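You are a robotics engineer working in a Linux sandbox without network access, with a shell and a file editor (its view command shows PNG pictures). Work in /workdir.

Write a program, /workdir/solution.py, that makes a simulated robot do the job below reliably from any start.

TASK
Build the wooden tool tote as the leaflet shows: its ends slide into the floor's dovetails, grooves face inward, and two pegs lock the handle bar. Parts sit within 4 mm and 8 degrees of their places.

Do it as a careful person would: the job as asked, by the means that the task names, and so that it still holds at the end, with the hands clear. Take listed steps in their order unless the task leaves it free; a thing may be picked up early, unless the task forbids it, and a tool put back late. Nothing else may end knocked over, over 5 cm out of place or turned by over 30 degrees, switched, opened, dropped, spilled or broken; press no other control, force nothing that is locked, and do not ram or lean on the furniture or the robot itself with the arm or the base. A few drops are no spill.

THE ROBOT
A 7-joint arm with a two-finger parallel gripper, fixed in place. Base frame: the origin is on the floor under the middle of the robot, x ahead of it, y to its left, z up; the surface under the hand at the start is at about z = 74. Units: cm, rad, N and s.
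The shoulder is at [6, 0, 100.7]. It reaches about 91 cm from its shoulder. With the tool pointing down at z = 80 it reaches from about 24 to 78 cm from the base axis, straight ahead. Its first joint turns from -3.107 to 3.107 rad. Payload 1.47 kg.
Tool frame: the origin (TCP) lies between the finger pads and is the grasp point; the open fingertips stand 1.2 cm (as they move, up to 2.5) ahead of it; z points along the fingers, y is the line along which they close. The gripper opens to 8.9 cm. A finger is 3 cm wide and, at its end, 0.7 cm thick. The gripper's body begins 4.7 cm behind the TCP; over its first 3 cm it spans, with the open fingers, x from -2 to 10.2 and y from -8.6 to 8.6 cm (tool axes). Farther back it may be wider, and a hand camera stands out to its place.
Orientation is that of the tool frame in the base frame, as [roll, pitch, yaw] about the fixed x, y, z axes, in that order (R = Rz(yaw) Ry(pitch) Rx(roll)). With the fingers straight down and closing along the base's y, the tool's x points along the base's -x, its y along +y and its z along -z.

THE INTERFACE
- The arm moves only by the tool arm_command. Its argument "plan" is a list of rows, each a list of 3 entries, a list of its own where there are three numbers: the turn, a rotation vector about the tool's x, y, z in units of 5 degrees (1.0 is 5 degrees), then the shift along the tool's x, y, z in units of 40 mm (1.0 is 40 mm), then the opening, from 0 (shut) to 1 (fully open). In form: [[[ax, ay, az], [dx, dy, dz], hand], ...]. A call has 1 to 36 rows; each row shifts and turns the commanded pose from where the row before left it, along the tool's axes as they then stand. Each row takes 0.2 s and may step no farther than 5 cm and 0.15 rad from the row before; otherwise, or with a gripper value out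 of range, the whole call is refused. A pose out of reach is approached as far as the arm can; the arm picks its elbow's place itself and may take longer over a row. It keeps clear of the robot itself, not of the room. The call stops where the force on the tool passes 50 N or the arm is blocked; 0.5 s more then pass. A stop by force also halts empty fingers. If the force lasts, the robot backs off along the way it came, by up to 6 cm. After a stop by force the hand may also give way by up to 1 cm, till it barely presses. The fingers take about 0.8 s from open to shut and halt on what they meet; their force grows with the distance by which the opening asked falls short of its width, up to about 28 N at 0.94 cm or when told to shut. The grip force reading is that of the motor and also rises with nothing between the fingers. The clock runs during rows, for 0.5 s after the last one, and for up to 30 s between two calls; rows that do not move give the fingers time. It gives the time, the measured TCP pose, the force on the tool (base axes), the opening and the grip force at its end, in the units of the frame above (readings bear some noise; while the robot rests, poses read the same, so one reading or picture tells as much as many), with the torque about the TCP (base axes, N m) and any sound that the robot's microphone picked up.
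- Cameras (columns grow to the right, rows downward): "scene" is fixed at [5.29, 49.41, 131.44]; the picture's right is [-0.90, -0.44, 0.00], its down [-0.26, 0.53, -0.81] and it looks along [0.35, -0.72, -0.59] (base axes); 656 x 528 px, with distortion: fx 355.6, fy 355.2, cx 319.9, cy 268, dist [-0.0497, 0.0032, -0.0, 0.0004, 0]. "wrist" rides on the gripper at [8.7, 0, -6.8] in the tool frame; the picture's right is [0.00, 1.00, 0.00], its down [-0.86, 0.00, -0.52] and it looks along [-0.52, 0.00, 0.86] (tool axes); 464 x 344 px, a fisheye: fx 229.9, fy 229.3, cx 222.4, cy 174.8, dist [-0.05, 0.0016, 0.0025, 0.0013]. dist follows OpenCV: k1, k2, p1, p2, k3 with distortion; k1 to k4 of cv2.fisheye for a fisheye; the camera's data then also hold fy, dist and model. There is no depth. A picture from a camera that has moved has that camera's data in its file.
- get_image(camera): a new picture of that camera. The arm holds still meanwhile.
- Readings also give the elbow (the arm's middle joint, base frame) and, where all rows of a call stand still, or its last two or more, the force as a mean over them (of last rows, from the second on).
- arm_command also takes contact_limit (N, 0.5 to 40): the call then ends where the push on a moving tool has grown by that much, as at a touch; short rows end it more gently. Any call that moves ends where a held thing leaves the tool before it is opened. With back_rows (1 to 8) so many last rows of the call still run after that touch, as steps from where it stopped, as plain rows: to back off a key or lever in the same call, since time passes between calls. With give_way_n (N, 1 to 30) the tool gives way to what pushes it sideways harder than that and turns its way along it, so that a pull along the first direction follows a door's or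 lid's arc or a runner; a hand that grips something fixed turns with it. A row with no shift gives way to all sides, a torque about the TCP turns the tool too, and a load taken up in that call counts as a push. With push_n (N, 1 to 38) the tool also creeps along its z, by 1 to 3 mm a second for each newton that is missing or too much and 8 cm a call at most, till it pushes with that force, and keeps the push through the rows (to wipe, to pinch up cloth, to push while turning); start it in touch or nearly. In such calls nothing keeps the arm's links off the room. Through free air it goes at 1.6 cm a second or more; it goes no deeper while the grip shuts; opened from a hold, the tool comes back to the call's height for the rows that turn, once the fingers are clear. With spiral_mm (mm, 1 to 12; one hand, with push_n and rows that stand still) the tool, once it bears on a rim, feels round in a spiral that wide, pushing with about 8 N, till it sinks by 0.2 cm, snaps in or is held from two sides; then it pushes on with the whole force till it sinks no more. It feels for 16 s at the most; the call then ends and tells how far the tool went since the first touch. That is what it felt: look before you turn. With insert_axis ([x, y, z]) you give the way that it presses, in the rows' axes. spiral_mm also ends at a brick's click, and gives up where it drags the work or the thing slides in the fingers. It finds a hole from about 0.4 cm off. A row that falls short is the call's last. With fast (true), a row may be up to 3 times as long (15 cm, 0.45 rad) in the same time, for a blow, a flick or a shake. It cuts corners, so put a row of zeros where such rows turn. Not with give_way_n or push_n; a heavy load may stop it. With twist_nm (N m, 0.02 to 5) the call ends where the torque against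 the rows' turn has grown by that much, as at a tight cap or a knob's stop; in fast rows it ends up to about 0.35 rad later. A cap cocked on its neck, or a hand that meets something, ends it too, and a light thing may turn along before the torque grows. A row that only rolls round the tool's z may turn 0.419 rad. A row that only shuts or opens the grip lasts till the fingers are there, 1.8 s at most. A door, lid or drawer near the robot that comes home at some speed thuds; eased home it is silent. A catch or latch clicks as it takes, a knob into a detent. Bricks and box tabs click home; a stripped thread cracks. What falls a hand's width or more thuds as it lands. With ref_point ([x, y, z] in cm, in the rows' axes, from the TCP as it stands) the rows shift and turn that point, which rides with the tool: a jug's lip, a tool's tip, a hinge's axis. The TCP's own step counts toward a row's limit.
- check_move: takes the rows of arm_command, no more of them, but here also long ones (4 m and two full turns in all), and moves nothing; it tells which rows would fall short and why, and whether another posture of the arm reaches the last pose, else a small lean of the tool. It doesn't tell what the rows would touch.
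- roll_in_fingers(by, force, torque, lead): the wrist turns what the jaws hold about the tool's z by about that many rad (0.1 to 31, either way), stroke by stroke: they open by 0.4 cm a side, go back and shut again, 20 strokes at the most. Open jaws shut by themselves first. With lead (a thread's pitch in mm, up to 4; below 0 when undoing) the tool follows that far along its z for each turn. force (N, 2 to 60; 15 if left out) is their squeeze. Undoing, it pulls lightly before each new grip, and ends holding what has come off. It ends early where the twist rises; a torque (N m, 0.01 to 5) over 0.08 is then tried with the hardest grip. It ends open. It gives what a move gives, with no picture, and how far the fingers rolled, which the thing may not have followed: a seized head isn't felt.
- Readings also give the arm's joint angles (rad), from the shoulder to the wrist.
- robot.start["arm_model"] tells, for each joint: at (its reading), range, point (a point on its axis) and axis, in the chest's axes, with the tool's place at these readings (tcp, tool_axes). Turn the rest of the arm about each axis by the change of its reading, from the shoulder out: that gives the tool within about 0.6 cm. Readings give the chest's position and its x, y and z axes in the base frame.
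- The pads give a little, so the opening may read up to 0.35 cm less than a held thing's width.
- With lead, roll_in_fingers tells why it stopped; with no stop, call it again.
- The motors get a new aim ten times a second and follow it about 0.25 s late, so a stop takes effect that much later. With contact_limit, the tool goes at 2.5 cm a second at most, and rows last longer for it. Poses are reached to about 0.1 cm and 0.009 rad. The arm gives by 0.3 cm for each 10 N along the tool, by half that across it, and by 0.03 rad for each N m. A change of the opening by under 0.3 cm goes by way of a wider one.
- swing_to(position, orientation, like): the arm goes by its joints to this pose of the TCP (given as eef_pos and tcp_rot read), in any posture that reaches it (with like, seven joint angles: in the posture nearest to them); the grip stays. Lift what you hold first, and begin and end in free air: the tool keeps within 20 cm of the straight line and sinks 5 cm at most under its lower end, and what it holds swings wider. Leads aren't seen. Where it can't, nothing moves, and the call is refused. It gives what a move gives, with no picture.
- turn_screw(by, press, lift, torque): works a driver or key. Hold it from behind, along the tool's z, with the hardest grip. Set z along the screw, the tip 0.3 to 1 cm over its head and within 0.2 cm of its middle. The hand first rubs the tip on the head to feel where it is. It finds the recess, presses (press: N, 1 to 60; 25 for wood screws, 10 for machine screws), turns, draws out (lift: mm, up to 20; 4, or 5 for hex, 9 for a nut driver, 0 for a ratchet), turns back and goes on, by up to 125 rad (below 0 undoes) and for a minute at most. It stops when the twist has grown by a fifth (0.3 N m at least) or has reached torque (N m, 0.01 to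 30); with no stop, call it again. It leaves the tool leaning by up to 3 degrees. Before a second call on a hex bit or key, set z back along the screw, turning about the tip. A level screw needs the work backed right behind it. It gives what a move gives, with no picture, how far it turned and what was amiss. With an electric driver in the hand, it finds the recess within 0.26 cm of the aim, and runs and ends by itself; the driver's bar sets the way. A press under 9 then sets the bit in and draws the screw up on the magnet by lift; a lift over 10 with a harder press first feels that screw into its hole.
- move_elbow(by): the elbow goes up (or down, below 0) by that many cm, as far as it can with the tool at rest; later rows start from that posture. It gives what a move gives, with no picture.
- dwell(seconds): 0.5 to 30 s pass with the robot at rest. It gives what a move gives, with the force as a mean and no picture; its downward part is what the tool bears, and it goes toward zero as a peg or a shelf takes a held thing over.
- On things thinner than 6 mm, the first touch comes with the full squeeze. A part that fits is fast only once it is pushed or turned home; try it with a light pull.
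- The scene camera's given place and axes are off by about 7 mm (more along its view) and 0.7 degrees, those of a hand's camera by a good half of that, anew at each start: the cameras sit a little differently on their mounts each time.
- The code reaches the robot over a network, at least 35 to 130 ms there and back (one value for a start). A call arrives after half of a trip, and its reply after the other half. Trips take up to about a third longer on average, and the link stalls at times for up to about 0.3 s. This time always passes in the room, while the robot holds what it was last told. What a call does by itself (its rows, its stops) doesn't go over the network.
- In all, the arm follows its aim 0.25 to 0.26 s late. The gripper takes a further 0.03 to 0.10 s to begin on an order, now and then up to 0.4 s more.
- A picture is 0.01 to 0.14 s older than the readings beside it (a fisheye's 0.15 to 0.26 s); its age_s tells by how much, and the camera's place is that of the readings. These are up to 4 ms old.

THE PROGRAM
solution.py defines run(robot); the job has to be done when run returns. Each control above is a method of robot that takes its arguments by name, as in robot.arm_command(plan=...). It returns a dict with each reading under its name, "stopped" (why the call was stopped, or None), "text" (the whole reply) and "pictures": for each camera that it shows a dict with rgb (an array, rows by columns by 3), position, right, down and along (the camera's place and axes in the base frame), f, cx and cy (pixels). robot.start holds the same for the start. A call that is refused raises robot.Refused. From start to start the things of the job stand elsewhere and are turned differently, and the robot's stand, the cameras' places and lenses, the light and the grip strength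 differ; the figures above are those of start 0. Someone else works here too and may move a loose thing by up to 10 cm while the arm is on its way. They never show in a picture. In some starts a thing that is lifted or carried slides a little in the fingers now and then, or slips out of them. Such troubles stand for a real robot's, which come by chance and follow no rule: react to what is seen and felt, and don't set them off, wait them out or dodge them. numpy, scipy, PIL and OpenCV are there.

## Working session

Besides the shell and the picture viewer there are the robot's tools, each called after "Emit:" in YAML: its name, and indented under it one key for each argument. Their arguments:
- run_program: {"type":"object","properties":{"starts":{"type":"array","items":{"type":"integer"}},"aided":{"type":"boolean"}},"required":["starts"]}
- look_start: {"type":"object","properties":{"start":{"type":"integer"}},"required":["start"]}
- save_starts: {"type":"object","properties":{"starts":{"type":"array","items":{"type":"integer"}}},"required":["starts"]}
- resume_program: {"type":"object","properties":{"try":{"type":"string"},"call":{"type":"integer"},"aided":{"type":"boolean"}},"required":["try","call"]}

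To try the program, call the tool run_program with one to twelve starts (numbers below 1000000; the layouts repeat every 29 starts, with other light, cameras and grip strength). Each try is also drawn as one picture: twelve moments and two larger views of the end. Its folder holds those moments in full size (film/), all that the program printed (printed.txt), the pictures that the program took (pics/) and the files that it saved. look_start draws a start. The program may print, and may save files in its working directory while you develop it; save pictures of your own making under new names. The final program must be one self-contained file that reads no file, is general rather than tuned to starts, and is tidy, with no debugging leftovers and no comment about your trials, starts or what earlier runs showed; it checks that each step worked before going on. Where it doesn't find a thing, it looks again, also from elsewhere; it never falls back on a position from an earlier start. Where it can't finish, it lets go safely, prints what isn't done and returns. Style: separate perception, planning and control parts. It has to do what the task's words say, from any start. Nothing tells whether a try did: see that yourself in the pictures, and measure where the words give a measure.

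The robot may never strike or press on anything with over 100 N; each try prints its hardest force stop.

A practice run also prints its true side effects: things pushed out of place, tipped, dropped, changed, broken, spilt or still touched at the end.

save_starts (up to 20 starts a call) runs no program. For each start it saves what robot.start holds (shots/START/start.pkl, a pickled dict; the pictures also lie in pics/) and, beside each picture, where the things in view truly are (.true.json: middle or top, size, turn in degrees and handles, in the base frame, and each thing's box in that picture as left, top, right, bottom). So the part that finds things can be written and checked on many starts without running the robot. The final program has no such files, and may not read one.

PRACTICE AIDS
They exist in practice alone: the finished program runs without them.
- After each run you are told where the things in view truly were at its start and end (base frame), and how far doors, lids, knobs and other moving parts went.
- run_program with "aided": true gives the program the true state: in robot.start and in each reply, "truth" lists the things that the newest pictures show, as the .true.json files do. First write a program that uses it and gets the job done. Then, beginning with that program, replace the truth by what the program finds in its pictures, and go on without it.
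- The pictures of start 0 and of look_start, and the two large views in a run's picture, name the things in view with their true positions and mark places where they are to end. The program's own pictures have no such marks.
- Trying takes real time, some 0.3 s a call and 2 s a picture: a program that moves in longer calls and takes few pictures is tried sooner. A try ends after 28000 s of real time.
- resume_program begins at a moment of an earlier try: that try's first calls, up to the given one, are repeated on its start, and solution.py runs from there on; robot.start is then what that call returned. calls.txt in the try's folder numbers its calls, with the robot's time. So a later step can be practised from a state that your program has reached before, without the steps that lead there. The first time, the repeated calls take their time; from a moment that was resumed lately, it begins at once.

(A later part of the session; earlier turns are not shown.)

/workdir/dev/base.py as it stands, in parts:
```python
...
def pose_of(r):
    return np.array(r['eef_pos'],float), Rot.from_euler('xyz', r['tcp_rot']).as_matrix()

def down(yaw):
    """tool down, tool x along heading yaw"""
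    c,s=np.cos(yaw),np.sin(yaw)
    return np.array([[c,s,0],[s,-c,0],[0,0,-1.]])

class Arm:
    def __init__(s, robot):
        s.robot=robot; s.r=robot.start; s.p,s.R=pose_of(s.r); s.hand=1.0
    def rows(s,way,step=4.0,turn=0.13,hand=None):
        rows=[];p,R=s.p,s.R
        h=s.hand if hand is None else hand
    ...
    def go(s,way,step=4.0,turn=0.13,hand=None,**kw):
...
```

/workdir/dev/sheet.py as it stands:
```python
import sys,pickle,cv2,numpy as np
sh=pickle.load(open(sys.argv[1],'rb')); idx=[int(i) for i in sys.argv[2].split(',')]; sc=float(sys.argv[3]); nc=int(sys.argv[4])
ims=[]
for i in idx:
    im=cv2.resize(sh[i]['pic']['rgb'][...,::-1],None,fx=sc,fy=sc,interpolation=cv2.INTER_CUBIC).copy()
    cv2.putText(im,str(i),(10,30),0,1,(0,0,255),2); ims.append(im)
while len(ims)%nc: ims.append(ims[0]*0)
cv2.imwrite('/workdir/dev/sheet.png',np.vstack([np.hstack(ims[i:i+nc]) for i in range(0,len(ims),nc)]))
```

View /workdir/dev/sheet.png

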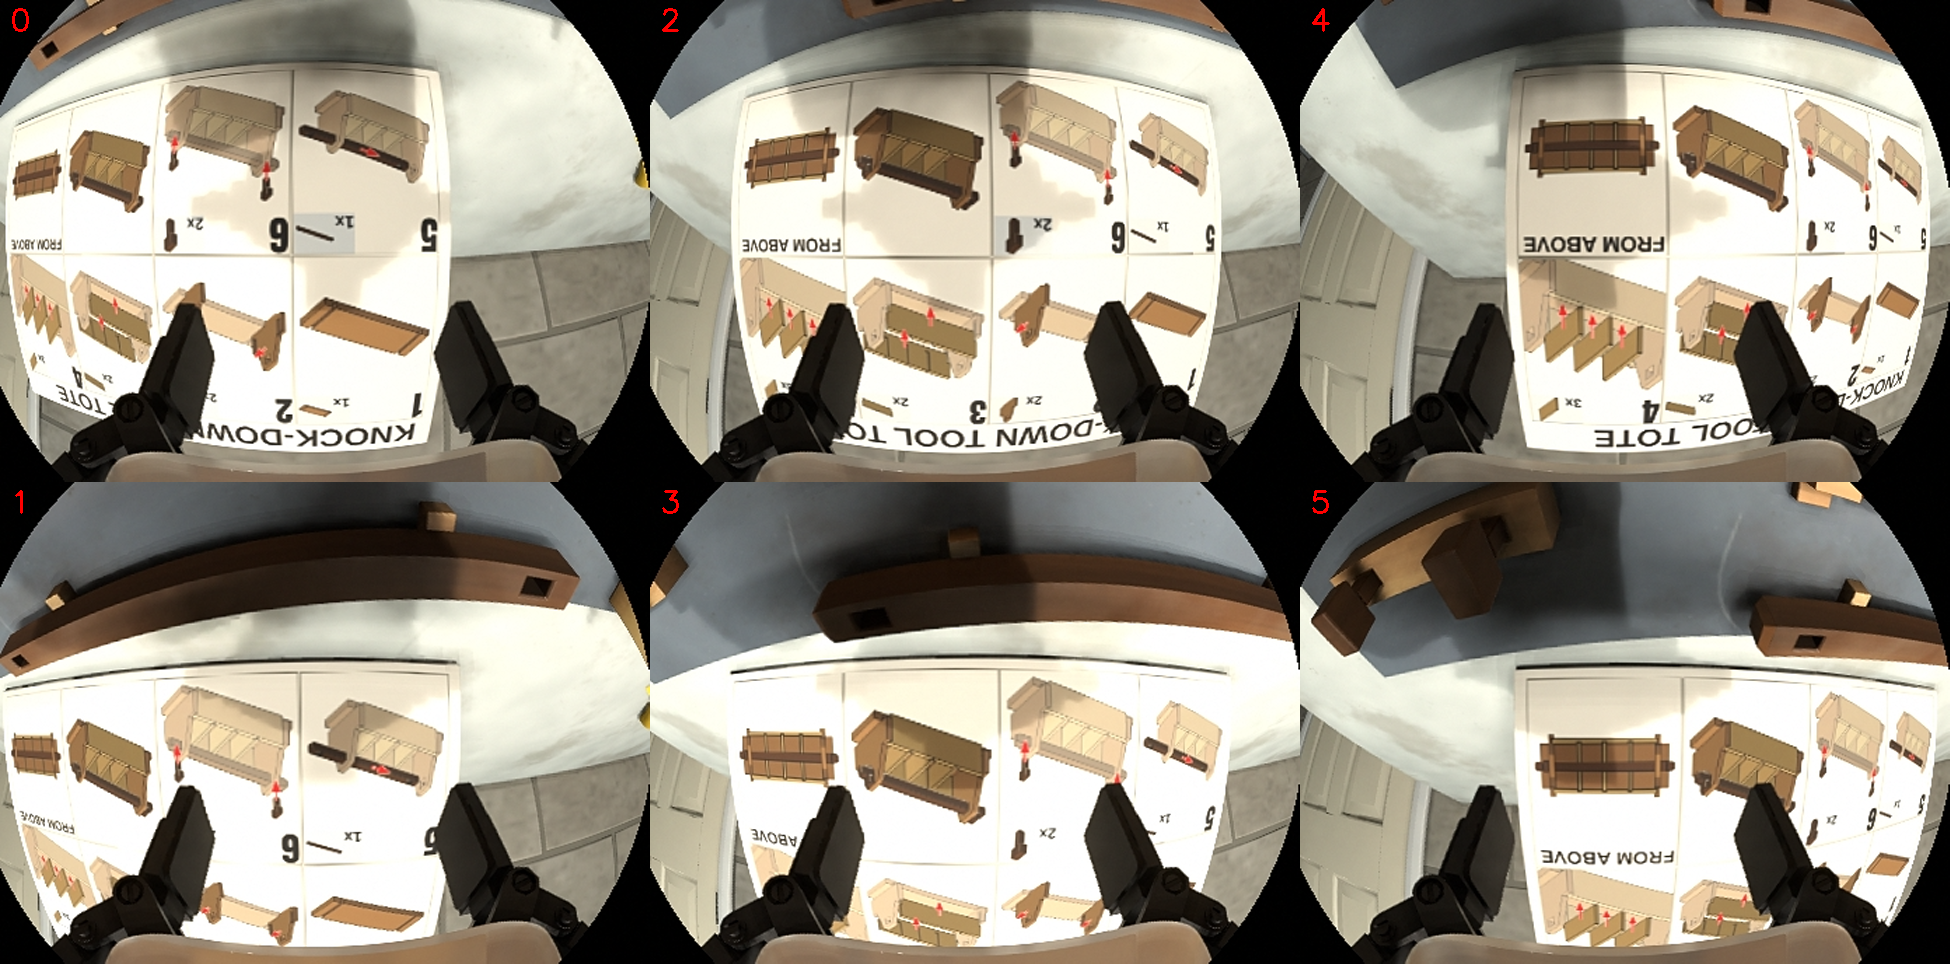

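```bash
cd /workdir; python3 dev/sheet.py runs/005_start0/shots1.pkl 7,8,9,10,11,13,14,15,20 1.4 3
```

```text
(no output)
```

View /workdir/dev/sheet.png

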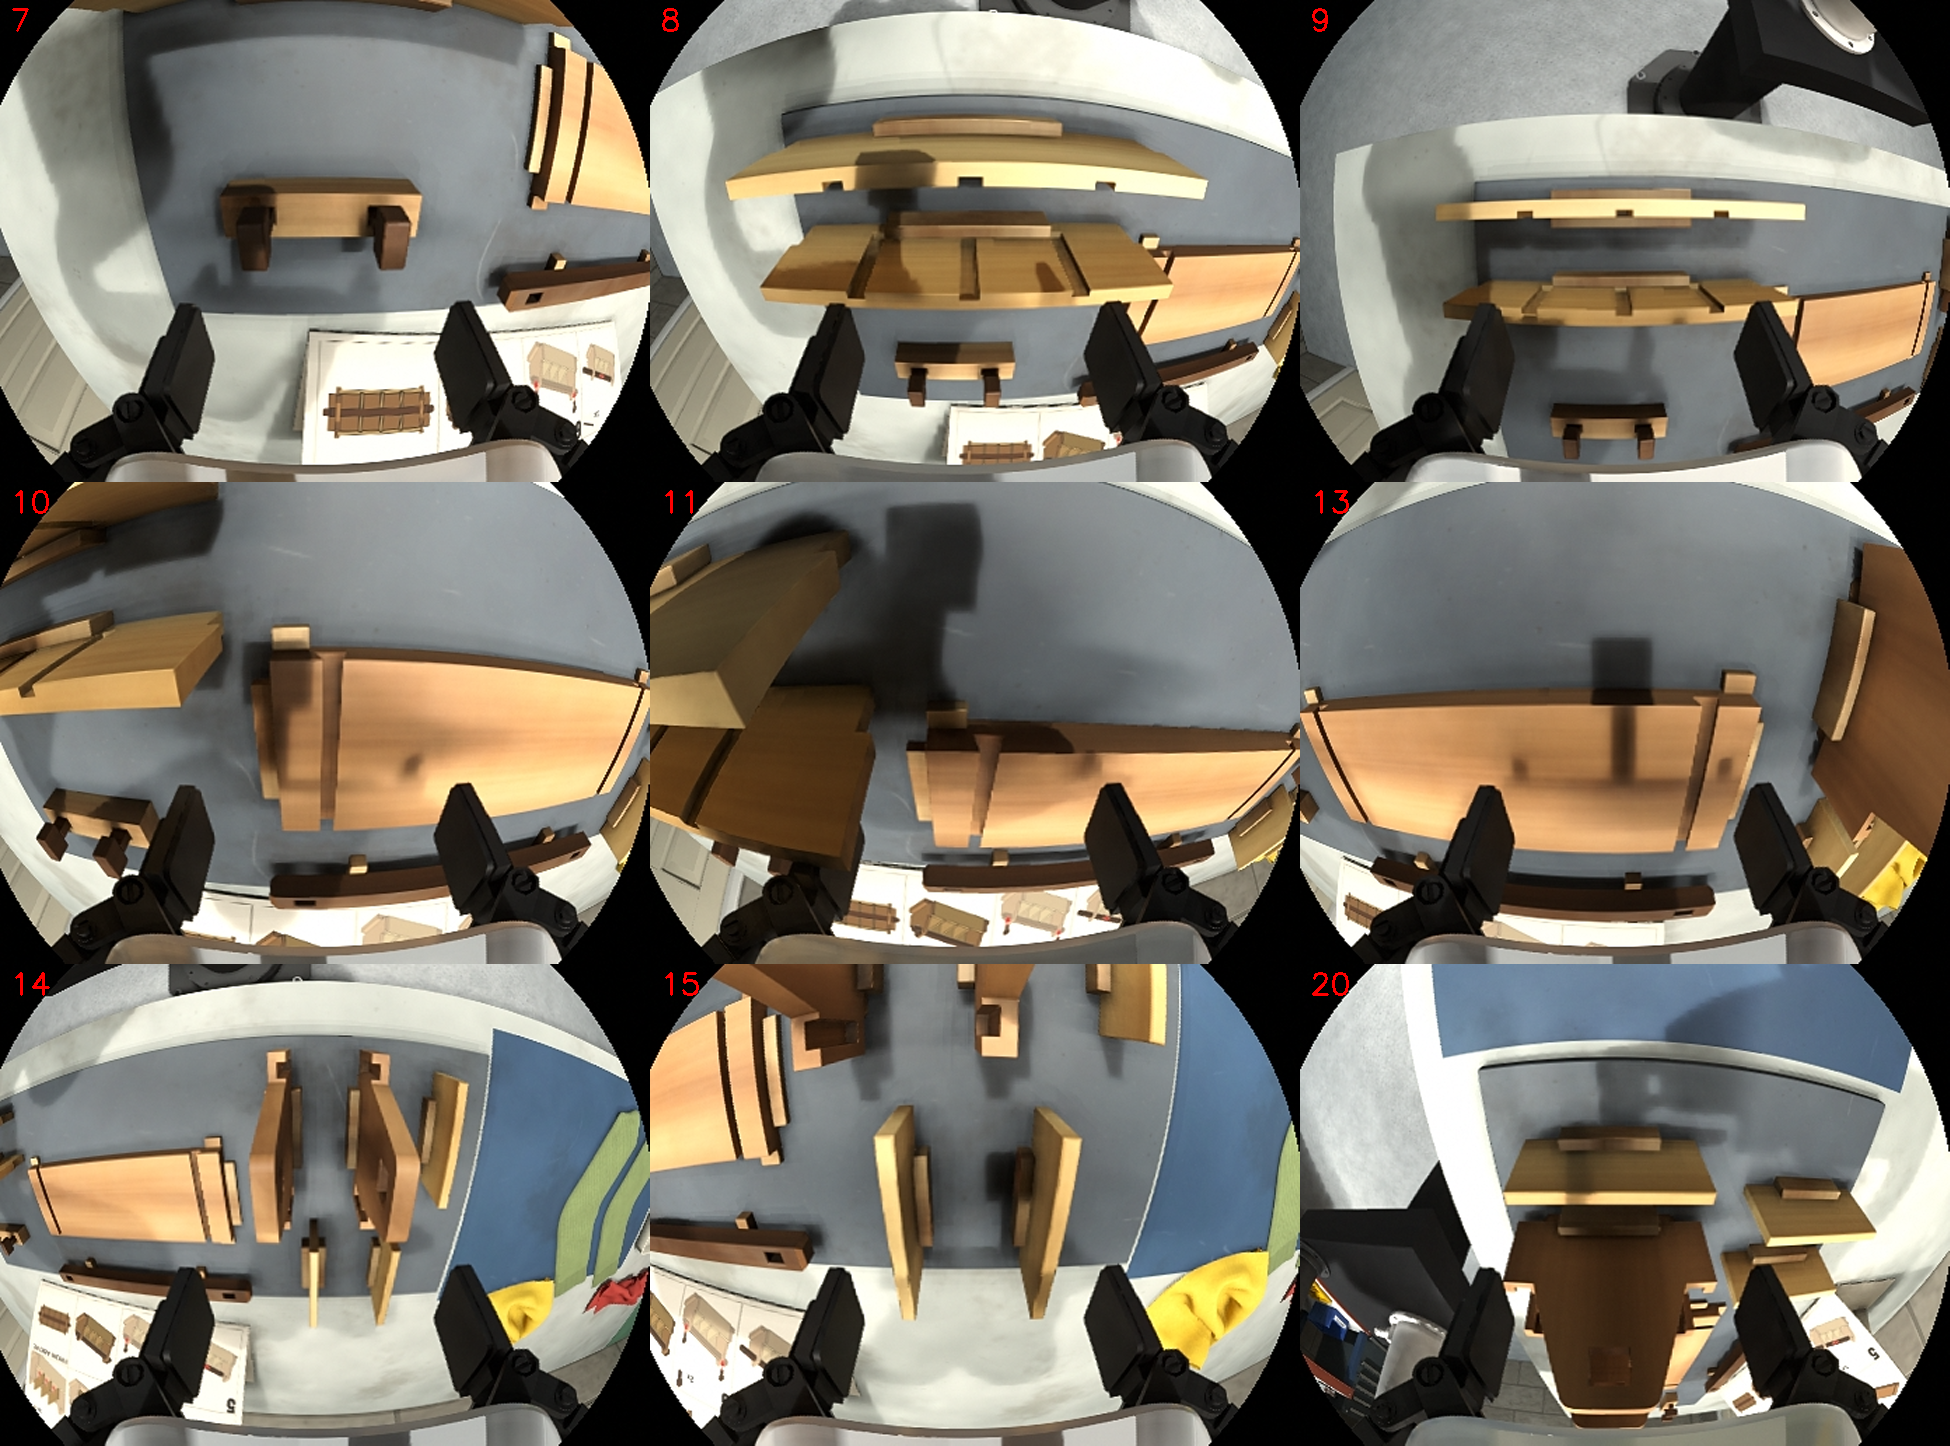

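```bash
cd /workdir; cat >> dev/base.py <<'E'

class Kin:
    def __init__(s,start):
        m=start['arm_model']; s.at=np.array(m['at']); s.pt=np.array(m['point']); s.ax=np.array(m['axis']); s.ax/=np.linalg.norm(s.ax,axis=1)[:,None]
        s.tcp=np.array(m['tcp']); s.T=np.array(m['tool_axes']).T; s.chest=np.array(start['chest position'])
    def fk(s,q):
        R=np.eye(3); t=np.zeros(3)
        for i in range(7):
            Q=Rot.from_rotvec(s.ax[i]*(q[i]-s.at[i])).as_matrix()
            t=t+R@(s.pt[i]-Q@s.pt[i]); R=R@Q
        return R@s.tcp+t+s.chest, R@s.T
E
cat > dev/exp1.py <<'E'
def run(robot):
    a=Arm(robot); k=Kin(robot.start)
    def rep(n,q=None,Q=None):
        r=a.r; p,R=k.fk(r['joint angles'])
        print(n,'t',r['t'],r['eef_pos'],r['tcp_rot'],'fk-meas',np.round(p-a.p,2),r['joint angles'],r['ft_force'],r['stopped'], '' if q is None else (np.round(a.p-q,2),np.round(Rot.from_matrix(a.R@Q.T).as_rotvec(),4)))
    def sync(r): a.r=r; a.p,a.R=pose_of(r)
    D=down(0)
    sync(robot.swing_to(position=[42,5,106],orientation=list(Rot.from_matrix(D).as_euler('xyz')),like=[0.1,-0.4,0,2.1,0,1.3,0.1])); rep('swing',[42,5,106],D)
    print(a.r['text'])
    for i in range(3):
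        sync(robot.arm_command(plan=[[[0,0,0],[0,0,0],1]])); rep('zero')
    for q in ([45,-10,95],[35,-27,92],[53,30,98],[44.5,0,85]):
        a.go([([q[0],q[1],100],D),(q,D)]); rep('go',q,D)
        sync(robot.dwell(seconds=0.5)); rep('dwell',q,D)
        for i in range(3):
            a.go([(q,D)]); rep('again',q,D)
        a.go([([q[0],q[1],100],D)])
    a.go([([44.5,0,85],D)],hand=0.0); rep('closed'); print(a.r['text'])
    for i in range(6):
        sync(robot.arm_command(plan=[[[0,0,0],[0.03/4,0,0],0]])); rep('tiny')
    a.go([([44.5,0,80],D)]);rep('x')
    a.go([([44.5,0,77],D)],step=0.2,contact_limit=4); rep('touch'); print(a.r['text'])
    for i in range(2):
        sync(robot.arm_command(plan=[[[0,0,0],[0,0,0],0]]*3)); rep('zero')
    for i in range(4):
        sync(robot.arm_command(plan=[[[0,0,0],[0,0,0.1/4],0]])); rep('press')
    for i in range(3):
        sync(robot.arm_command(plan=[[[0,0,0],[0,0,0],0]]*3)); rep('zero')
    for i in range(6):
        sync(robot.arm_command(plan=[[[0,0,0],[0,0,-0.1/4],0]])); rep('unpress')
    a.go([([44.5,0,90],D)]);rep('x')
    for h in (0.1,0.2,0.3,0.5,0.75,1.0,0.5,0.2):
        sync(robot.arm_command(plan=[[[0,0,0],[0,0,0],h]])); print(h,a.r['t'],a.r['width'],a.r['finger_force'],a.r['eef_pos'])
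E
cat dev/base.py dev/exp1.py > solution.py
```

```text
(no output)
```

Emit:
run_program:
  starts: [0]

```text
start 0: the program ran to its end; ended at 66 s after 61 calls; force stops 0; side effects: none; picture: runs/006_start0/film.png
truly, at the start (base frame, cm): tote end middle [37.5, 20.0, 82.4], turned -90.0 degrees; tote side middle [32.0, -27.0, 78.8], turned -90.0 degrees; oak peg middle [50.5, -25.0, 78.1], turned -90.0 degrees; tote end middle [37.5, 26.8, 82.4], turned 90.0 degrees; tote side middle [38.2, -27.0, 78.8], turned 90.0 degrees; oak peg middle [50.5, -31.0, 78.1], turned -90.0 degrees; tote divider middle [37.5, 33.5, 78.0], turned -90.0 degrees; tote divider middle [53.0, 22.5, 78.0], turned -90.0 degrees; tote divider middle [53.0, 30.0, 78.0], turned -90.0 degrees; oak handle bar middle [56.3, 0.0, 77.4], turned -90.0 degrees; tote floor middle [44.5, 0.0, 76.1], turned -90.0 degrees; tote board middle [44.5, 0.0, 75.8], turned -90.0 degrees
truly, at the end (base frame, cm): tote end middle [37.5, 20.0, 82.4], turned -90.0 degrees; tote side middle [32.0, -27.0, 78.8], turned -90.0 degrees; oak peg middle [50.5, -25.0, 78.1], turned -90.0 degrees; tote end middle [37.5, 26.8, 82.4], turned 90.0 degrees; tote side middle [38.2, -27.0, 78.8], turned 90.0 degrees; oak peg middle [50.5, -31.0, 78.1], turned -90.0 degrees; tote divider middle [37.5, 33.5, 78.0], turned -90.0 degrees; tote divider middle [53.0, 22.5, 78.0], turned -90.0 degrees; tote divider middle [53.0, 30.0, 78.0], turned -90.0 degrees; oak handle bar middle [56.3, 0.0, 77.4], turned -90.0 degrees; tote floor middle [44.5, 0.0, 76.1], turned -90.0 degrees; tote board middle [44.5, 0.0, 75.8], turned -90.0 degrees; tote leaflet middle [73.9, -9.0, 87.3], turned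 -97.0 degrees
 79.42] [3.138, 0.003, -0.002] fk-meas [-0.04  0.06 -0.03] [0.051, 0.056, -0.049, 2.552, 0.0, 0.538, 0.002] [-0.8, 1.0, 2.1] None 
press t 47.1 [44.51, -0.02, 79.42] [3.138, 0.003, -0.002] fk-meas [-0.04  0.06 -0.03] [0.051, 0.056, -0.049, 2.552, 0.0, 0.538, 0.002] [0.1, 0.0, 2.4] None 
press t 47.9 [44.5, -0.02, 79.41] [3.138, 0.002, -0.002] fk-meas [ 0.02  0.06 -0.  ] [0.051, 0.056, -0.049, 2.552, 0.0, 0.536, 0.002] [-2.2, 0.3, 6.7] None 
press t 48.6 [44.5, -0.02, 79.41] [3.138, 0.002, -0.002] fk-meas [ 0.02 -0.02 -0.  ] [0.049, 0.056, -0.049, 2.552, 0.0, 0.536, 0.002] [-4.7, -0.9, 10.0] None 
zero t 49.8 [44.5, -0.02, 79.41] [3.138, 0.002, -0.002] fk-meas [ 0.02 -0.02 -0.  ] [0.049, 0.056, -0.049, 2.552, 0.0, 0.536, 0.002] [-4.6, -0.4, 11.0] None 
zero t 51.0 [44.51, -0.02, 79.41] [3.138, 0.002, -0.002] fk-meas [ 0.01 -0.02 -0.  ] [0.049, 0.056, -0.049, 2.552, 0.0, 0.536, 0.002] [-5.1, 0.2, 9.9] None 
zero t 52.1 [44.51, -0.02, 79.41] [3.138, 0.002, -0.002] fk-meas [ 0.01 -0.02 -0.  ] [0.049, 0.056, -0.049, 2.552, 0.0, 0.536, 0.002] [-4.3, 0.3, 9.2] None 
unpress t 52.9 [44.51, -0.02, 79.41] [3.138, 0.002, -0.002] fk-meas [ 0.01  0.06 -0.  ] [0.051, 0.056, -0.049, 2.552, 0.0, 0.536, 0.002] [-2.5, -0.4, 7.4] None 
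unpress t 53.6 [44.51, -0.02, 79.42] [3.138, 0.002, -0.002] fk-meas [ 0.01  0.06 -0.01] [0.051, 0.056, -0.049, 2.552, 0.0, 0.536, 0.002] [-2.9, 0.2, 5.5] None 
unpress t 54.4 [44.51, -0.02, 79.42] [3.138, 0.004, -0.002] fk-meas [0.07 0.06 0.04] [0.051, 0.056, -0.049, 2.55, 0.0, 0.538, 0.002] [-0.8, 0.2, 3.2] None 
unpress t 55.2 [44.49, -0.02, 79.42] [3.138, 0.005, -0.002] fk-meas [0.06 0.06 0.03] [0.051, 0.056, -0.049, 2.55, 0.0, 0.539, 0.003] [-0.9, -0.7, -0.2] None 
unpress t 55.9 [44.47, 0.07, 79.56] [3.138, 0.005, 0.0] fk-meas [-0.03  0.04 -0.05] [0.051, 0.052, -0.047, 2.552, -0.002, 0.543, 0.005] [-0.1, 0.5, -0.3] None 
unpress t 56.7 [44.51, -0.01, 79.63] [3.138, 0.005, -0.002] fk-meas [-0.03 -0.04 -0.04] [0.049, 0.051, -0.049, 2.55, -0.002, 0.546, 0.003] [-0.4, 0.1, 0.3] None 
x t 57.9 [44.22, 0.13, 90.04] [-3.14, -0.004, -0.002] fk-meas [0.02 0.03 0.01] [0.049, -0.206, -0.045, 2.464, -0.01, 0.88, 0.014] [0.8, -0.3, -0.1] None 
0.1 58.8 0.79 0.1 [44.25, 0.13, 90.06]
0.2 59.9 1.79 0.0 [44.25, 0.14, 90.06]
0.3 60.8 2.68 0.0 [44.25, 0.13, 90.06]
0.5 61.8 4.47 0.1 [44.25, 0.13, 90.06]
0.75 63.0 6.72 0.1 [44.25, 0.14, 90.06]
1.0 64.1 8.89 0.1 [44.25, 0.14, 90.06]
0.5 65.3 4.48 0.1 [44.25, 0.13, 90.06]
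0.2 66.4 1.81 0.0 [44.25, 0.14, 90.06]
```

```bash
cd /workdir; head -85 runs/006_start0/printed.txt | sed 's/array//g; s/fk-meas \[[^]]*\]//' | cut -c1-230
```

```text
swing t 3.8 [41.99, 5.0, 106.04] [3.138, 0.0, -0.005]  [0.188, -0.393, -0.038, 2.159, -0.019, 1.375, 0.161] [0.5, -0.5, 0.1] None (([-0.01,  0.  ,  0.04]), ([-0.0036,  0.    , -0.005 ]))
t: 3.8
eef_pos: [41.99, 5.0, 106.04]
tcp_rot: [3.138, 0.0, -0.005]
ft_force: [0.5, -0.5, 0.1]
moment: [-0.02, 0.03, 0.01]
width: 8.88
finger_force: 0.1
joint angles: [0.188, -0.393, -0.038, 2.159, -0.019, 1.375, 0.161]
elbow: [-0.18, -1.37, 129.86]
chest position: [-0.0, 0.02, 100.7]
chest axes: [[1.0, 0.0, 0.0], [0.0, 1.0, 0.0], [0.0, 0.0, 1.0]]
zero t 4.5 [41.99, 5.0, 106.04] [3.138, 0.0, -0.004]  [0.188, -0.393, -0.04, 2.159, -0.019, 1.375, 0.159] [1.0, 0.4, 0.4] None 
zero t 5.3 [41.99, 5.0, 106.04] [3.138, 0.0, -0.004]  [0.188, -0.393, -0.04, 2.159, -0.019, 1.375, 0.159] [-0.3, 0.1, -0.3] None 
zero t 6.0 [41.99, 5.0, 106.04] [3.138, 0.0, -0.004]  [0.188, -0.393, -0.04, 2.159, -0.019, 1.375, 0.159] [-0.1, 0.6, 0.0] None 
go t 8.0 [45.03, -9.94, 95.01] [-3.14, 0.002, 0.002]  [0.054, -0.209, -0.29, 2.304, -0.066, 1.042, -0.195] [-0.6, 0.6, -0.5] None (([0.03, 0.06, 0.01]), ([0.0016, 0.002 , 0.002 ]))
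dwell t 9.0 [45.02, -9.9, 95.03] [-3.14, 0.002, 0.002]  [0.056, -0.211, -0.29, 2.306, -0.066, 1.042, -0.195] [0.5, -0.1, 0.1] None (([0.02, 0.1 , 0.03]), ([0.0016, 0.002 , 0.002 ]))
again t 9.8 [45.09, -10.03, 94.93] [-3.14, 0.002, 0.002]  [0.054, -0.208, -0.291, 2.304, -0.066, 1.038, -0.197] [-0.9, 0.5, 0.4] None (([ 0.09, -0.03, -0.07]), ([0.0016, 0.002 , 0.002 ]))
again t 10.6 [44.92, -9.95, 94.93] [-3.14, 0.002, 0.002]  [0.054, -0.213, -0.29, 2.309, -0.068, 1.038, -0.195] [0.2, -0.4, -0.4] None (([-0.08,  0.05, -0.07]), ([0.0016, 0.002 , 0.002 ]))
again t 11.3 [45.02, -10.06, 95.05] [3.142, -0.007, 0.002]  [0.052, -0.218, -0.29, 2.313, -0.07, 1.031, -0.195] [-0.1, 0.2, 0.3] None (([ 0.02, -0.06,  0.05]), ([ 0.0004, -0.007 ,  0.002 ]))
go t 14.4 [35.04, -27.13, 92.04] [3.14, 0.005, -0.003]  [-0.133, -0.218, -0.593, 2.374, -0.155, 0.958, -0.621] [0.7, 0.3, 0.8] None (([ 0.04, -0.13,  0.04]), ([-0.0016,  0.005 , -0.003 ]))
dwell t 15.5 [35.06, -27.1, 92.04] [3.138, 0.005, -0.003]  [-0.133, -0.22, -0.593, 2.375, -0.157, 0.956, -0.621] [0.9, -0.4, 0.5] None (([ 0.06, -0.1 ,  0.04]), ([-0.0036,  0.005 , -0.003 ]))
again t 16.2 [35.01, -27.0, 92.04] [-3.142, -0.004, -0.004]  [-0.134, -0.227, -0.595, 2.382, -0.152, 0.953, -0.627] [1.1, -0.5, 0.2] None (([0.01, 0.  , 0.04]), ([-0.0004, -0.004 , -0.004 ]))
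again t 17.0 [34.86, -26.94, 91.96] [-3.133, 0.0, 0.007]  [-0.133, -0.227, -0.599, 2.381, -0.147, 0.96, -0.641] [0.7, -0.2, -0.3] None (([-0.14,  0.06, -0.04]), ([0.0086, 0.    , 0.007 ]))
again t 17.7 [34.98, -26.97, 91.95] [3.138, 0.005, -0.003]  [-0.134, -0.223, -0.592, 2.381, -0.159, 0.956, -0.618] [-0.3, 0.4, -0.2] None (([-0.02,  0.03, -0.05]), ([-0.0036,  0.005 , -0.003 ]))
go t 22.8 [52.88, 29.82, 97.98] [3.138, 0.0, 0.003]  [0.353, 0.29, 0.248, 1.644, -0.077, 1.218, 0.614] [-0.3, -0.1, 0.5] None (([-0.12, -0.18, -0.02]), ([-0.0036, -0.    ,  0.003 ]))
dwell t 23.9 [52.88, 29.79, 98.01] [3.14, 0.0, 0.003]  [0.353, 0.288, 0.248, 1.646, -0.077, 1.218, 0.614] [-0.2, -0.1, 0.5] None (([-0.12, -0.21,  0.01]), ([-0.0016, -0.    ,  0.003 ]))
again t 24.7 [52.92, 30.07, 98.06] [3.14, 0.0, 0.003]  [0.356, 0.295, 0.25, 1.635, -0.079, 1.222, 0.62] [0.9, 0.3, -1.1] None (([-0.08,  0.07,  0.06]), ([-0.0016, -0.    ,  0.003 ]))
again t 25.5 [52.97, 29.97, 97.93] [-3.137, 0.003, -0.005]  [0.353, 0.295, 0.248, 1.641, -0.07, 1.216, 0.62] [0.6, -0.5, 0.4] None (([-0.03, -0.03, -0.07]), ([ 0.0046,  0.003 , -0.005 ]))
again t 26.2 [53.03, 30.04, 98.07] [3.139, 0.0, 0.004]  [0.356, 0.297, 0.248, 1.632, -0.079, 1.222, 0.618] [0.1, 0.0, -0.5] None (([0.03, 0.04, 0.07]), ([-0.0026, -0.    ,  0.004 ]))
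go t 29.9 [44.48, 0.16, 84.84] [-3.138, 0.002, 0.003]  [0.056, -0.089, -0.054, 2.517, -0.003, 0.716, 0.002] [-0.3, 0.3, 0.0] None (([-0.02,  0.16, -0.16]), ([0.0036, 0.002 , 0.003 ]))
dwell t 31.0 [44.46, 0.2, 84.84] [-3.138, 0.0, 0.003]  [0.056, -0.091, -0.052, 2.519, -0.003, 0.712, 0.003] [0.1, 0.9, 0.3] None (([-0.04,  0.2 , -0.16]), ([0.0036, 0.    , 0.003 ]))
again t 31.8 [44.53, -0.06, 84.98] [-3.138, -0.002, 0.003]  [0.054, -0.093, -0.056, 2.515, -0.003, 0.717, -0.003] [-0.2, 0.0, 0.9] None (([ 0.03, -0.06, -0.02]), ([ 0.0036, -0.002 ,  0.003 ]))
again t 32.5 [44.52, -0.06, 85.08] [3.138, 0.002, -0.005]  [0.054, -0.093, -0.052, 2.512, -0.014, 0.724, 0.016] [-0.5, -1.1, -0.5] None (([ 0.02, -0.06,  0.08]), ([-0.0036,  0.002 , -0.005 ]))
again t 33.3 [44.47, 0.04, 85.0] [3.138, 0.002, 0.003]  [0.054, -0.091, -0.052, 2.515, -0.014, 0.721, 0.009] [0.3, -0.5, 0.2] None (([-0.03,  0.04,  0.  ]), ([-0.0036,  0.002 ,  0.003 ]))
closed t 36.0 [44.68, 0.3, 85.08] [-3.141, 0.0, 0.0]  [0.052, -0.089, -0.045, 2.508, -0.005, 0.723, 0.012] [0.6, -0.4, -0.2] None 
t: 36.0
eef_pos: [44.68, 0.3, 85.08]
tcp_rot: [-3.141, 0.0, 0.0]
ft_force: [0.6, -0.4, -0.2]
moment: [-0.01, -0.01, -0.01]
width: 0.03
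finger_force: 22.3
joint angles: [0.052, -0.089, -0.045, 2.508, -0.005, 0.723, 0.012]
elbow: [8.36, 0.14, 130.49]
joints allow a turn about the tool's z of: [2.967, -3.142]
chest position: [-0.0, 0.02, 100.7]
chest axes: [[1.0, 0.0, 0.0], [0.0, 1.0, 0.0], [0.0, 0.0, 1.0]]
tiny t 36.8 [44.72, 0.17, 85.08] [-3.14, -0.003, -0.002]  [0.051, -0.089, -0.047, 2.51, -0.005, 0.719, 0.009] [-0.3, -0.5, 0.7] None 
tiny t 37.5 [44.73, 0.18, 85.08] [3.142, -0.002, -0.002]  [0.051, -0.089, -0.047, 2.51, -0.005, 0.719, 0.009] [0.0, -0.2, 0.5] None 
tiny t 38.3 [44.74, 0.08, 85.1] [-3.14, -0.002, -0.002]  [0.051, -0.089, -0.049, 2.508, -0.005, 0.719, 0.007] [-0.5, 1.2, -0.2] None 
tiny t 39.0 [44.74, 0.09, 85.1] [3.142, -0.002, -0.002]  [0.051, -0.089, -0.049, 2.508, -0.005, 0.719, 0.007] [-0.2, -0.1, -0.2] None 
tiny t 39.8 [44.74, 0.09, 85.1] [3.142, -0.002, -0.002]  [0.051, -0.089, -0.049, 2.508, -0.005, 0.719, 0.007] [-0.3, 0.0, 0.5] None 
tiny t 40.6 [44.88, 0.04, 85.07] [-3.14, -0.002, -0.002]  [0.049, -0.084, -0.049, 2.505, -0.005, 0.719, 0.005] [-0.7, -0.1, -0.1] None 
x t 41.6 [44.38, -0.04, 80.06] [-3.14, -0.002, -0.002]  [0.049, 0.031, -0.049, 2.557, 0.005, 0.552, -0.003] [0.4, 0.3, -0.6] None 
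touch t 43.2 [44.49, -0.01, 79.42] [3.138, 0.005, -0.002]  [0.051, 0.056, -0.049, 2.55, 0.0, 0.539, 0.003] [-0.8, 0.5, 1.1] stopped in row 5: the force on the tool changed by as much as was asked; the commanded pose now lies on th
t: 43.2
eef_pos: [44.49, -0.01, 79.42]
tcp_rot: [3.138, 0.005, -0.002]
ft_force: [-0.8, 0.5, 1.1]
moment: [-0.04, -0.02, 0.0]
width: 0.03
finger_force: 21.9
joint angles: [0.051, 0.056, -0.049, 2.55, 0.0, 0.539, 0.003]
elbow: [12.93, 0.18, 129.9]
joints allow a turn about the tool's z of: [2.967, -2.967]
chest position: [-0.0, 0.02, 100.7]
chest axes: [[1.0, 0.0, 0.0], [0.0, 1.0, 0.0], [0.0, 0.0, 1.0]]
stopped in row 5: the force on the tool changed by as much as was asked; the commanded pose now lies on the row's line, as far along as the tool got
zero t 44.3 [44.5, -0.01, 79.42] [3.138, 0.005, -0.002]  [0.051, 0.056, -0.049, 2.55, 0.0, 0.539, 0.003] [-0.1, -0.1, -0.4] None 
zero t 45.5 [44.5, -0.01, 79.42] [3.138, 0.005, -0.002]  [0.051, 0.056, -0.049, 2.55, 0.0, 0.539, 0.003] [-0.1, 0.5, -0.1] None 
press t 46.3 [44.51, -0.02, 79.42] [3.138, 0.003, -0.002]  [0.051, 0.056, -0.049, 2.552, 0.0, 0.538, 0.002] [-0.8, 1.0, 2.1] None 
press t 47.1 [44.51, -0.02, 79.42] [3.138, 0.003, -0.002]  [0.051, 0.056, -0.049, 2.552, 0.0, 0.538, 0.002] [0.1, 0.0, 2.4] None 
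press t 47.9 [44.5, -0.02, 79.41] [3.138, 0.002, -0.002]  [0.051, 0.056, -0.049, 2.552, 0.0, 0.536, 0.002] [-2.2, 0.3, 6.7] None 
press t 48.6 [44.5, -0.02, 79.41] [3.138, 0.002, -0.002]  [0.049, 0.056, -0.049, 2.552, 0.0, 0.536, 0.002] [-4.7, -0.9, 10.0] None 
zero t 49.8 [44.5, -0.02, 79.41] [3.138, 0.002, -0.002]  [0.049, 0.056, -0.049, 2.552, 0.0, 0.536, 0.002] [-4.6, -0.4, 11.0] None 
zero t 51.0 [44.51, -0.02, 79.41] [3.138, 0.002, -0.002]  [0.049, 0.056, -0.049, 2.552, 0.0, 0.536, 0.002] [-5.1, 0.2, 9.9] None 
zero t 52.1 [44.51, -0.02, 79.41] [3.138, 0.002, -0.002]  [0.049, 0.056, -0.049, 2.552, 0.0, 0.536, 0.002] [-4.3, 0.3, 9.2] None 
unpress t 52.9 [44.51, -0.02, 79.41] [3.138, 0.002, -0.002]  [0.051, 0.056, -0.049, 2.552, 0.0, 0.536, 0.002] [-2.5, -0.4, 7.4] None 
unpress t 53.6 [44.51, -0.02, 79.42] [3.138, 0.002, -0.002]  [0.051, 0.056, -0.049, 2.552, 0.0, 0.536, 0.002] [-2.9, 0.2, 5.5] None 
unpress t 54.4 [44.51, -0.02, 79.42] [3.138, 0.004, -0.002]  [0.051, 0.056, -0.049, 2.55, 0.0, 0.538, 0.002] [-0.8, 0.2, 3.2] None 
unpress t 55.2 [44.49, -0.02, 79.42] [3.138, 0.005, -0.002]  [0.051, 0.056, -0.049, 2.55, 0.0, 0.539, 0.003] [-0.9, -0.7, -0.2] None 
unpress t 55.9 [44.47, 0.07, 79.56] [3.138, 0.005, 0.0]  [0.051, 0.052, -0.047, 2.552, -0.002, 0.543, 0.005] [-0.1, 0.5, -0.3] None 
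unpress t 56.7 [44.51, -0.01, 79.63] [3.138, 0.005, -0.002]  [0.049, 0.051, -0.049, 2.55, -0.002, 0.546, 0.003] [-0.4, 0.1, 0.3] None 
x t 57.9 [44.22, 0.13, 90.04] [-3.14, -0.004, -0.002]  [0.049, -0.206, -0.045, 2.464, -0.01, 0.88, 0.014] [0.8, -0.3, -0.1] None 
```

```bash
cd /workdir; python3 - <<'E'
s=open('dev/base.py').read()
s=s.replace("""        s.p,s.R=pose_of(s.r)
        return s.r
""","""        if s.r['stopped']: s.p,s.R=pose_of(s.r)
        else: s.p,s.R=p,R
        s.mp,s.mR=pose_of(s.r)
        return s.r
    def swing(s,p,R,like):
        s.r=s.robot.swing_to(position=list(map(float,p)),orientation=list(Rot.from_matrix(R).as_euler('xyz')),like=like)
        s.p,s.R=np.array(p,float),R; s.mp,s.mR=pose_of(s.r)
    def err(s):
        return np.round(s.mp-s.p,2),np.round(Rot.from_matrix(s.mR@s.R.T).as_rotvec()*1000,0)
""")
open('dev/base.py','w').write(s)
E
cat > dev/exp1.py <<'E'
def run(robot):
    a=Arm(robot)
    shots=[]
    def K(u,v,z): return np.array([44.5+v,-u,75.2+z])
    def ori(psi,tilt): # psi: kit heading of tool x; tilt>0: camera looks more level
        return down(np.radians(psi-90))@Rot.from_euler('y',-tilt,degrees=True).as_matrix()
    def shot(u,v,z,psi=90,tilt=0,safe=True,hand=None):
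        q=K(u,v,z);Q=ori(psi,tilt)
        if safe: a.go([([a.p[0],a.p[1],98],None),([q[0],q[1],98],Q),(q,Q)],hand=hand)
        else: a.go([(q,Q)],hand=hand)
        e=a.err()
        r=robot.get_image(camera='wrist')
        shots.append(dict(pic=r['pictures']['wrist'],p=a.mp,R=a.mR,truth=r.get('truth')))
        print(len(shots)-1,(u,v,z,psi,tilt),e, a.r['stopped'],a.r['joint angles'])
    a.swing([42,5,106],down(0),[0.1,-0.4,0,2.1,0,1.3,0.1])
    shot(0,0,25); shot(-20,0,25); shot(22,0,25)
    shot(11.6,-3,5); shot(11.6,3,5,safe=False); shot(11.6,-4,5,90,-25,safe=False)
    shot(-11.6,3,5); shot(-11.6,-3,5,safe=False)
    shot(8,0,5,0,0); shot(-8,0,5,0,0,safe=False)
    shot(27,-8,11); shot(27,-10,12,90,-25,safe=False); shot(27,-1,5,90,25); shot(17,0,6,90,15); 
    shot(36,-9,12,0,0); shot(17,-9,12,180,0)
    shot(28,6,9,90,-20); shot(25,6,8,180,0); shot(19,6,5,180,20,safe=False); shot(28,1,4,90,20)
    shot(-23.4,-7,19,90,-20); shot(-23.4,-3,18,90,0,safe=False);  shot(-23.4,2,10,90,10)
    shot(-14,-7,8,0,15); shot(-14,-7,15,0,20,safe=False); shot(-20,-7,18,0,0); shot(-26,-7,18,180,0)
    shot(-26,8,10); shot(-13,11.8,8); shot(13,11.8,8);  shot(13,11.8,7,0,0)
    a.go([([a.p[0],a.p[1],98],None)])
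    pickle.dump(shots,open('shots1.pkl','wb'))
E
cat dev/base.py dev/exp1.py > solution.py
```

```text
(no output)
```

Emit:
run_program:
  starts: [0]

```text
start 0: the program ran to its end; ended at 112 s after 64 calls; force stops 0; side effects: none; picture: runs/007_start0/film.png
truly, at the start (base frame, cm): tote end middle [37.5, 20.0, 82.4], turned -90.0 degrees; tote side middle [32.0, -27.0, 78.8], turned -90.0 degrees; oak peg middle [50.5, -25.0, 78.1], turned -90.0 degrees; tote end middle [37.5, 26.8, 82.4], turned 90.0 degrees; tote side middle [38.2, -27.0, 78.8], turned 90.0 degrees; oak peg middle [50.5, -31.0, 78.1], turned -90.0 degrees; tote divider middle [37.5, 33.5, 78.0], turned -90.0 degrees; tote divider middle [53.0, 22.5, 78.0], turned -90.0 degrees; tote divider middle [53.0, 30.0, 78.0], turned -90.0 degrees; oak handle bar middle [56.3, 0.0, 77.4], turned -90.0 degrees; tote floor middle [44.5, 0.0, 76.1], turned -90.0 degrees; tote board middle [44.5, 0.0, 75.8], turned -90.0 degrees
truly, at the end (base frame, cm): tote end middle [37.4, 20.0, 82.4], turned -90.0 degrees; tote side middle [32.0, -27.0, 78.8], turned -90.0 degrees; oak peg middle [50.5, -25.0, 78.1], turned -90.0 degrees; tote end middle [37.5, 26.8, 82.4], turned 90.0 degrees; tote side middle [38.2, -27.0, 78.8], turned 90.0 degrees; oak peg middle [50.5, -31.0, 78.1], turned -90.0 degrees; tote divider middle [37.5, 33.5, 78.0], turned -90.0 degrees; tote divider middle [53.0, 22.5, 78.0], turned -90.0 degrees; tote divider middle [53.0, 30.0, 78.0], turned -90.0 degrees; oak handle bar middle [56.3, 0.0, 77.4], turned -90.0 degrees; tote leaflet middle [73.9, -9.0, 87.3], turned -97.0 degrees; tote floor middle [44.5, 0.0, 76.1], turned -90.0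 degrees; tote board middle [44.5, 0.0, 75.8], turned -90.0 degrees
0., -1.])) None [-0.606, 0.49, 0.086, 1.862, -0.271, 1.192, -0.368]
13 (17, 0, 6, 90, 15) (array([-0.13, -0.15, -0.25]), array([ 2.,  2., -0.])) None [-0.496, 0.258, 0.12, 2.178, -0.152, 0.96, -0.271]
14 (36, -9, 12, 0, 0) (array([-0.01, -0.09, -0.04]), array([ 4., -2., -0.])) None [-0.724, 0.115, -0.164, 2.197, 0.03, 0.833, 0.661]
15 (17, -9, 12, 180, 0) (array([-0.06,  0.  ,  0.  ]), array([5., 2., 0.])) None [-0.323, -0.298, -0.204, 2.635, -0.079, 0.805, -2.035]
16 (28, 6, 9, 90, -20) (array([-0.17, -0.05, -0.06]), array([ 1., -2.,  3.])) None [-0.459, 0.223, -0.133, 2.251, 0.555, 0.431, -1.066]
17 (25, 6, 8, 180, 0) (array([-0.06, -0.01,  0.02]), array([-2.,  0.,  1.])) None [-0.403, 0.312, -0.113, 2.059, 0.047, 0.773, -2.117]
18 (19, 6, 5, 180, 20) (array([-0.09, -0.01,  0.01]), array([ 2., -7., -4.])) None [-0.068, 0.274, -0.251, 2.272, -0.518, 0.552, -1.433]
19 (28, 1, 4, 90, 20) (array([ 0.06, -0.1 ,  0.04]), array([-3., -0., -3.])) None [-0.244, 0.532, -0.335, 1.861, -0.019, 1.072, -0.546]
20 (-23.4, -7, 19, 90, -20) (array([-0.08, -0.04,  0.15]), array([-0., -4., -2.])) None [0.19, -0.48, 0.536, 2.615, 0.017, 0.675, 0.698]
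21 (-23.4, -3, 18, 90, 0) (array([ 0.01, -0.08,  0.05]), array([ 4., -3.,  0.])) None [0.138, -0.124, 0.431, 2.269, 0.063, 0.981, 0.531]
22 (-23.4, 2, 10, 90, 10) (array([-0.22, -0.08,  0.12]), array([-2.,  2.,  2.])) None [0.133, 0.26, 0.377, 2.058, -0.014, 0.997, 0.513]
23 (-14, -7, 8, 0, 15) (array([-0.09, -0.23,  0.04]), array([-2.,  2., -3.])) None [-0.019, -0.229, 0.347, 2.726, 0.574, 0.627, 1.429]
24 (-14, -7, 15, 0, 20) (array([-0.09, -0.21,  0.09]), array([-2., -1.,  1.])) None [-0.03, -0.415, 0.262, 2.662, 0.583, 0.894, 1.408]
25 (-20, -7, 18, 0, 0) (array([-0.1 , -0.2 , -0.08]), array([ 2., -3., -3.])) None [-0.082, -0.354, 0.607, 2.442, 0.237, 1.005, 1.943]
26 (-26, -7, 18, 180, 0) (array([ 0.01, -0.08,  0.09]), array([-2., -4.,  0.])) None [0.398, -0.173, 0.281, 2.323, 0.054, 0.983, -0.925]
27 (-26, 8, 10, 90, 0) (array([ 0.01, -0.09, -0.12]), array([1., 3., 3.])) None [0.319, 0.351, 0.204, 1.944, -0.091, 0.857, 0.567]
28 (-13, 11.8, 8, 90, 0) (array([-0.15, -0.02,  0.02]), array([1., 3., 2.])) None [0.155, 0.337, 0.103, 2.021, -0.047, 0.789, 0.283]
29 (13, 11.8, 8, 90, 0) (array([ 0.22, -0.34,  0.1 ]), array([-2.,  0.,  0.])) None [-0.159, 0.346, -0.105, 2.005, 0.047, 0.792, -0.29]
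30 (13, 11.8, 7, 0, 0) (array([-0.1 ,  0.11,  0.06]), array([-3., -1., -2.])) None [-0.065, 0.358, -0.195, 2.03, 0.094, 0.763, 1.257]
```

```bash
cd /workdir; python3 dev/sheet.py runs/007_start0/shots1.pkl 3,4,5,12,13,19,22,23,24 1.4 3
```

```text
(no output)
```

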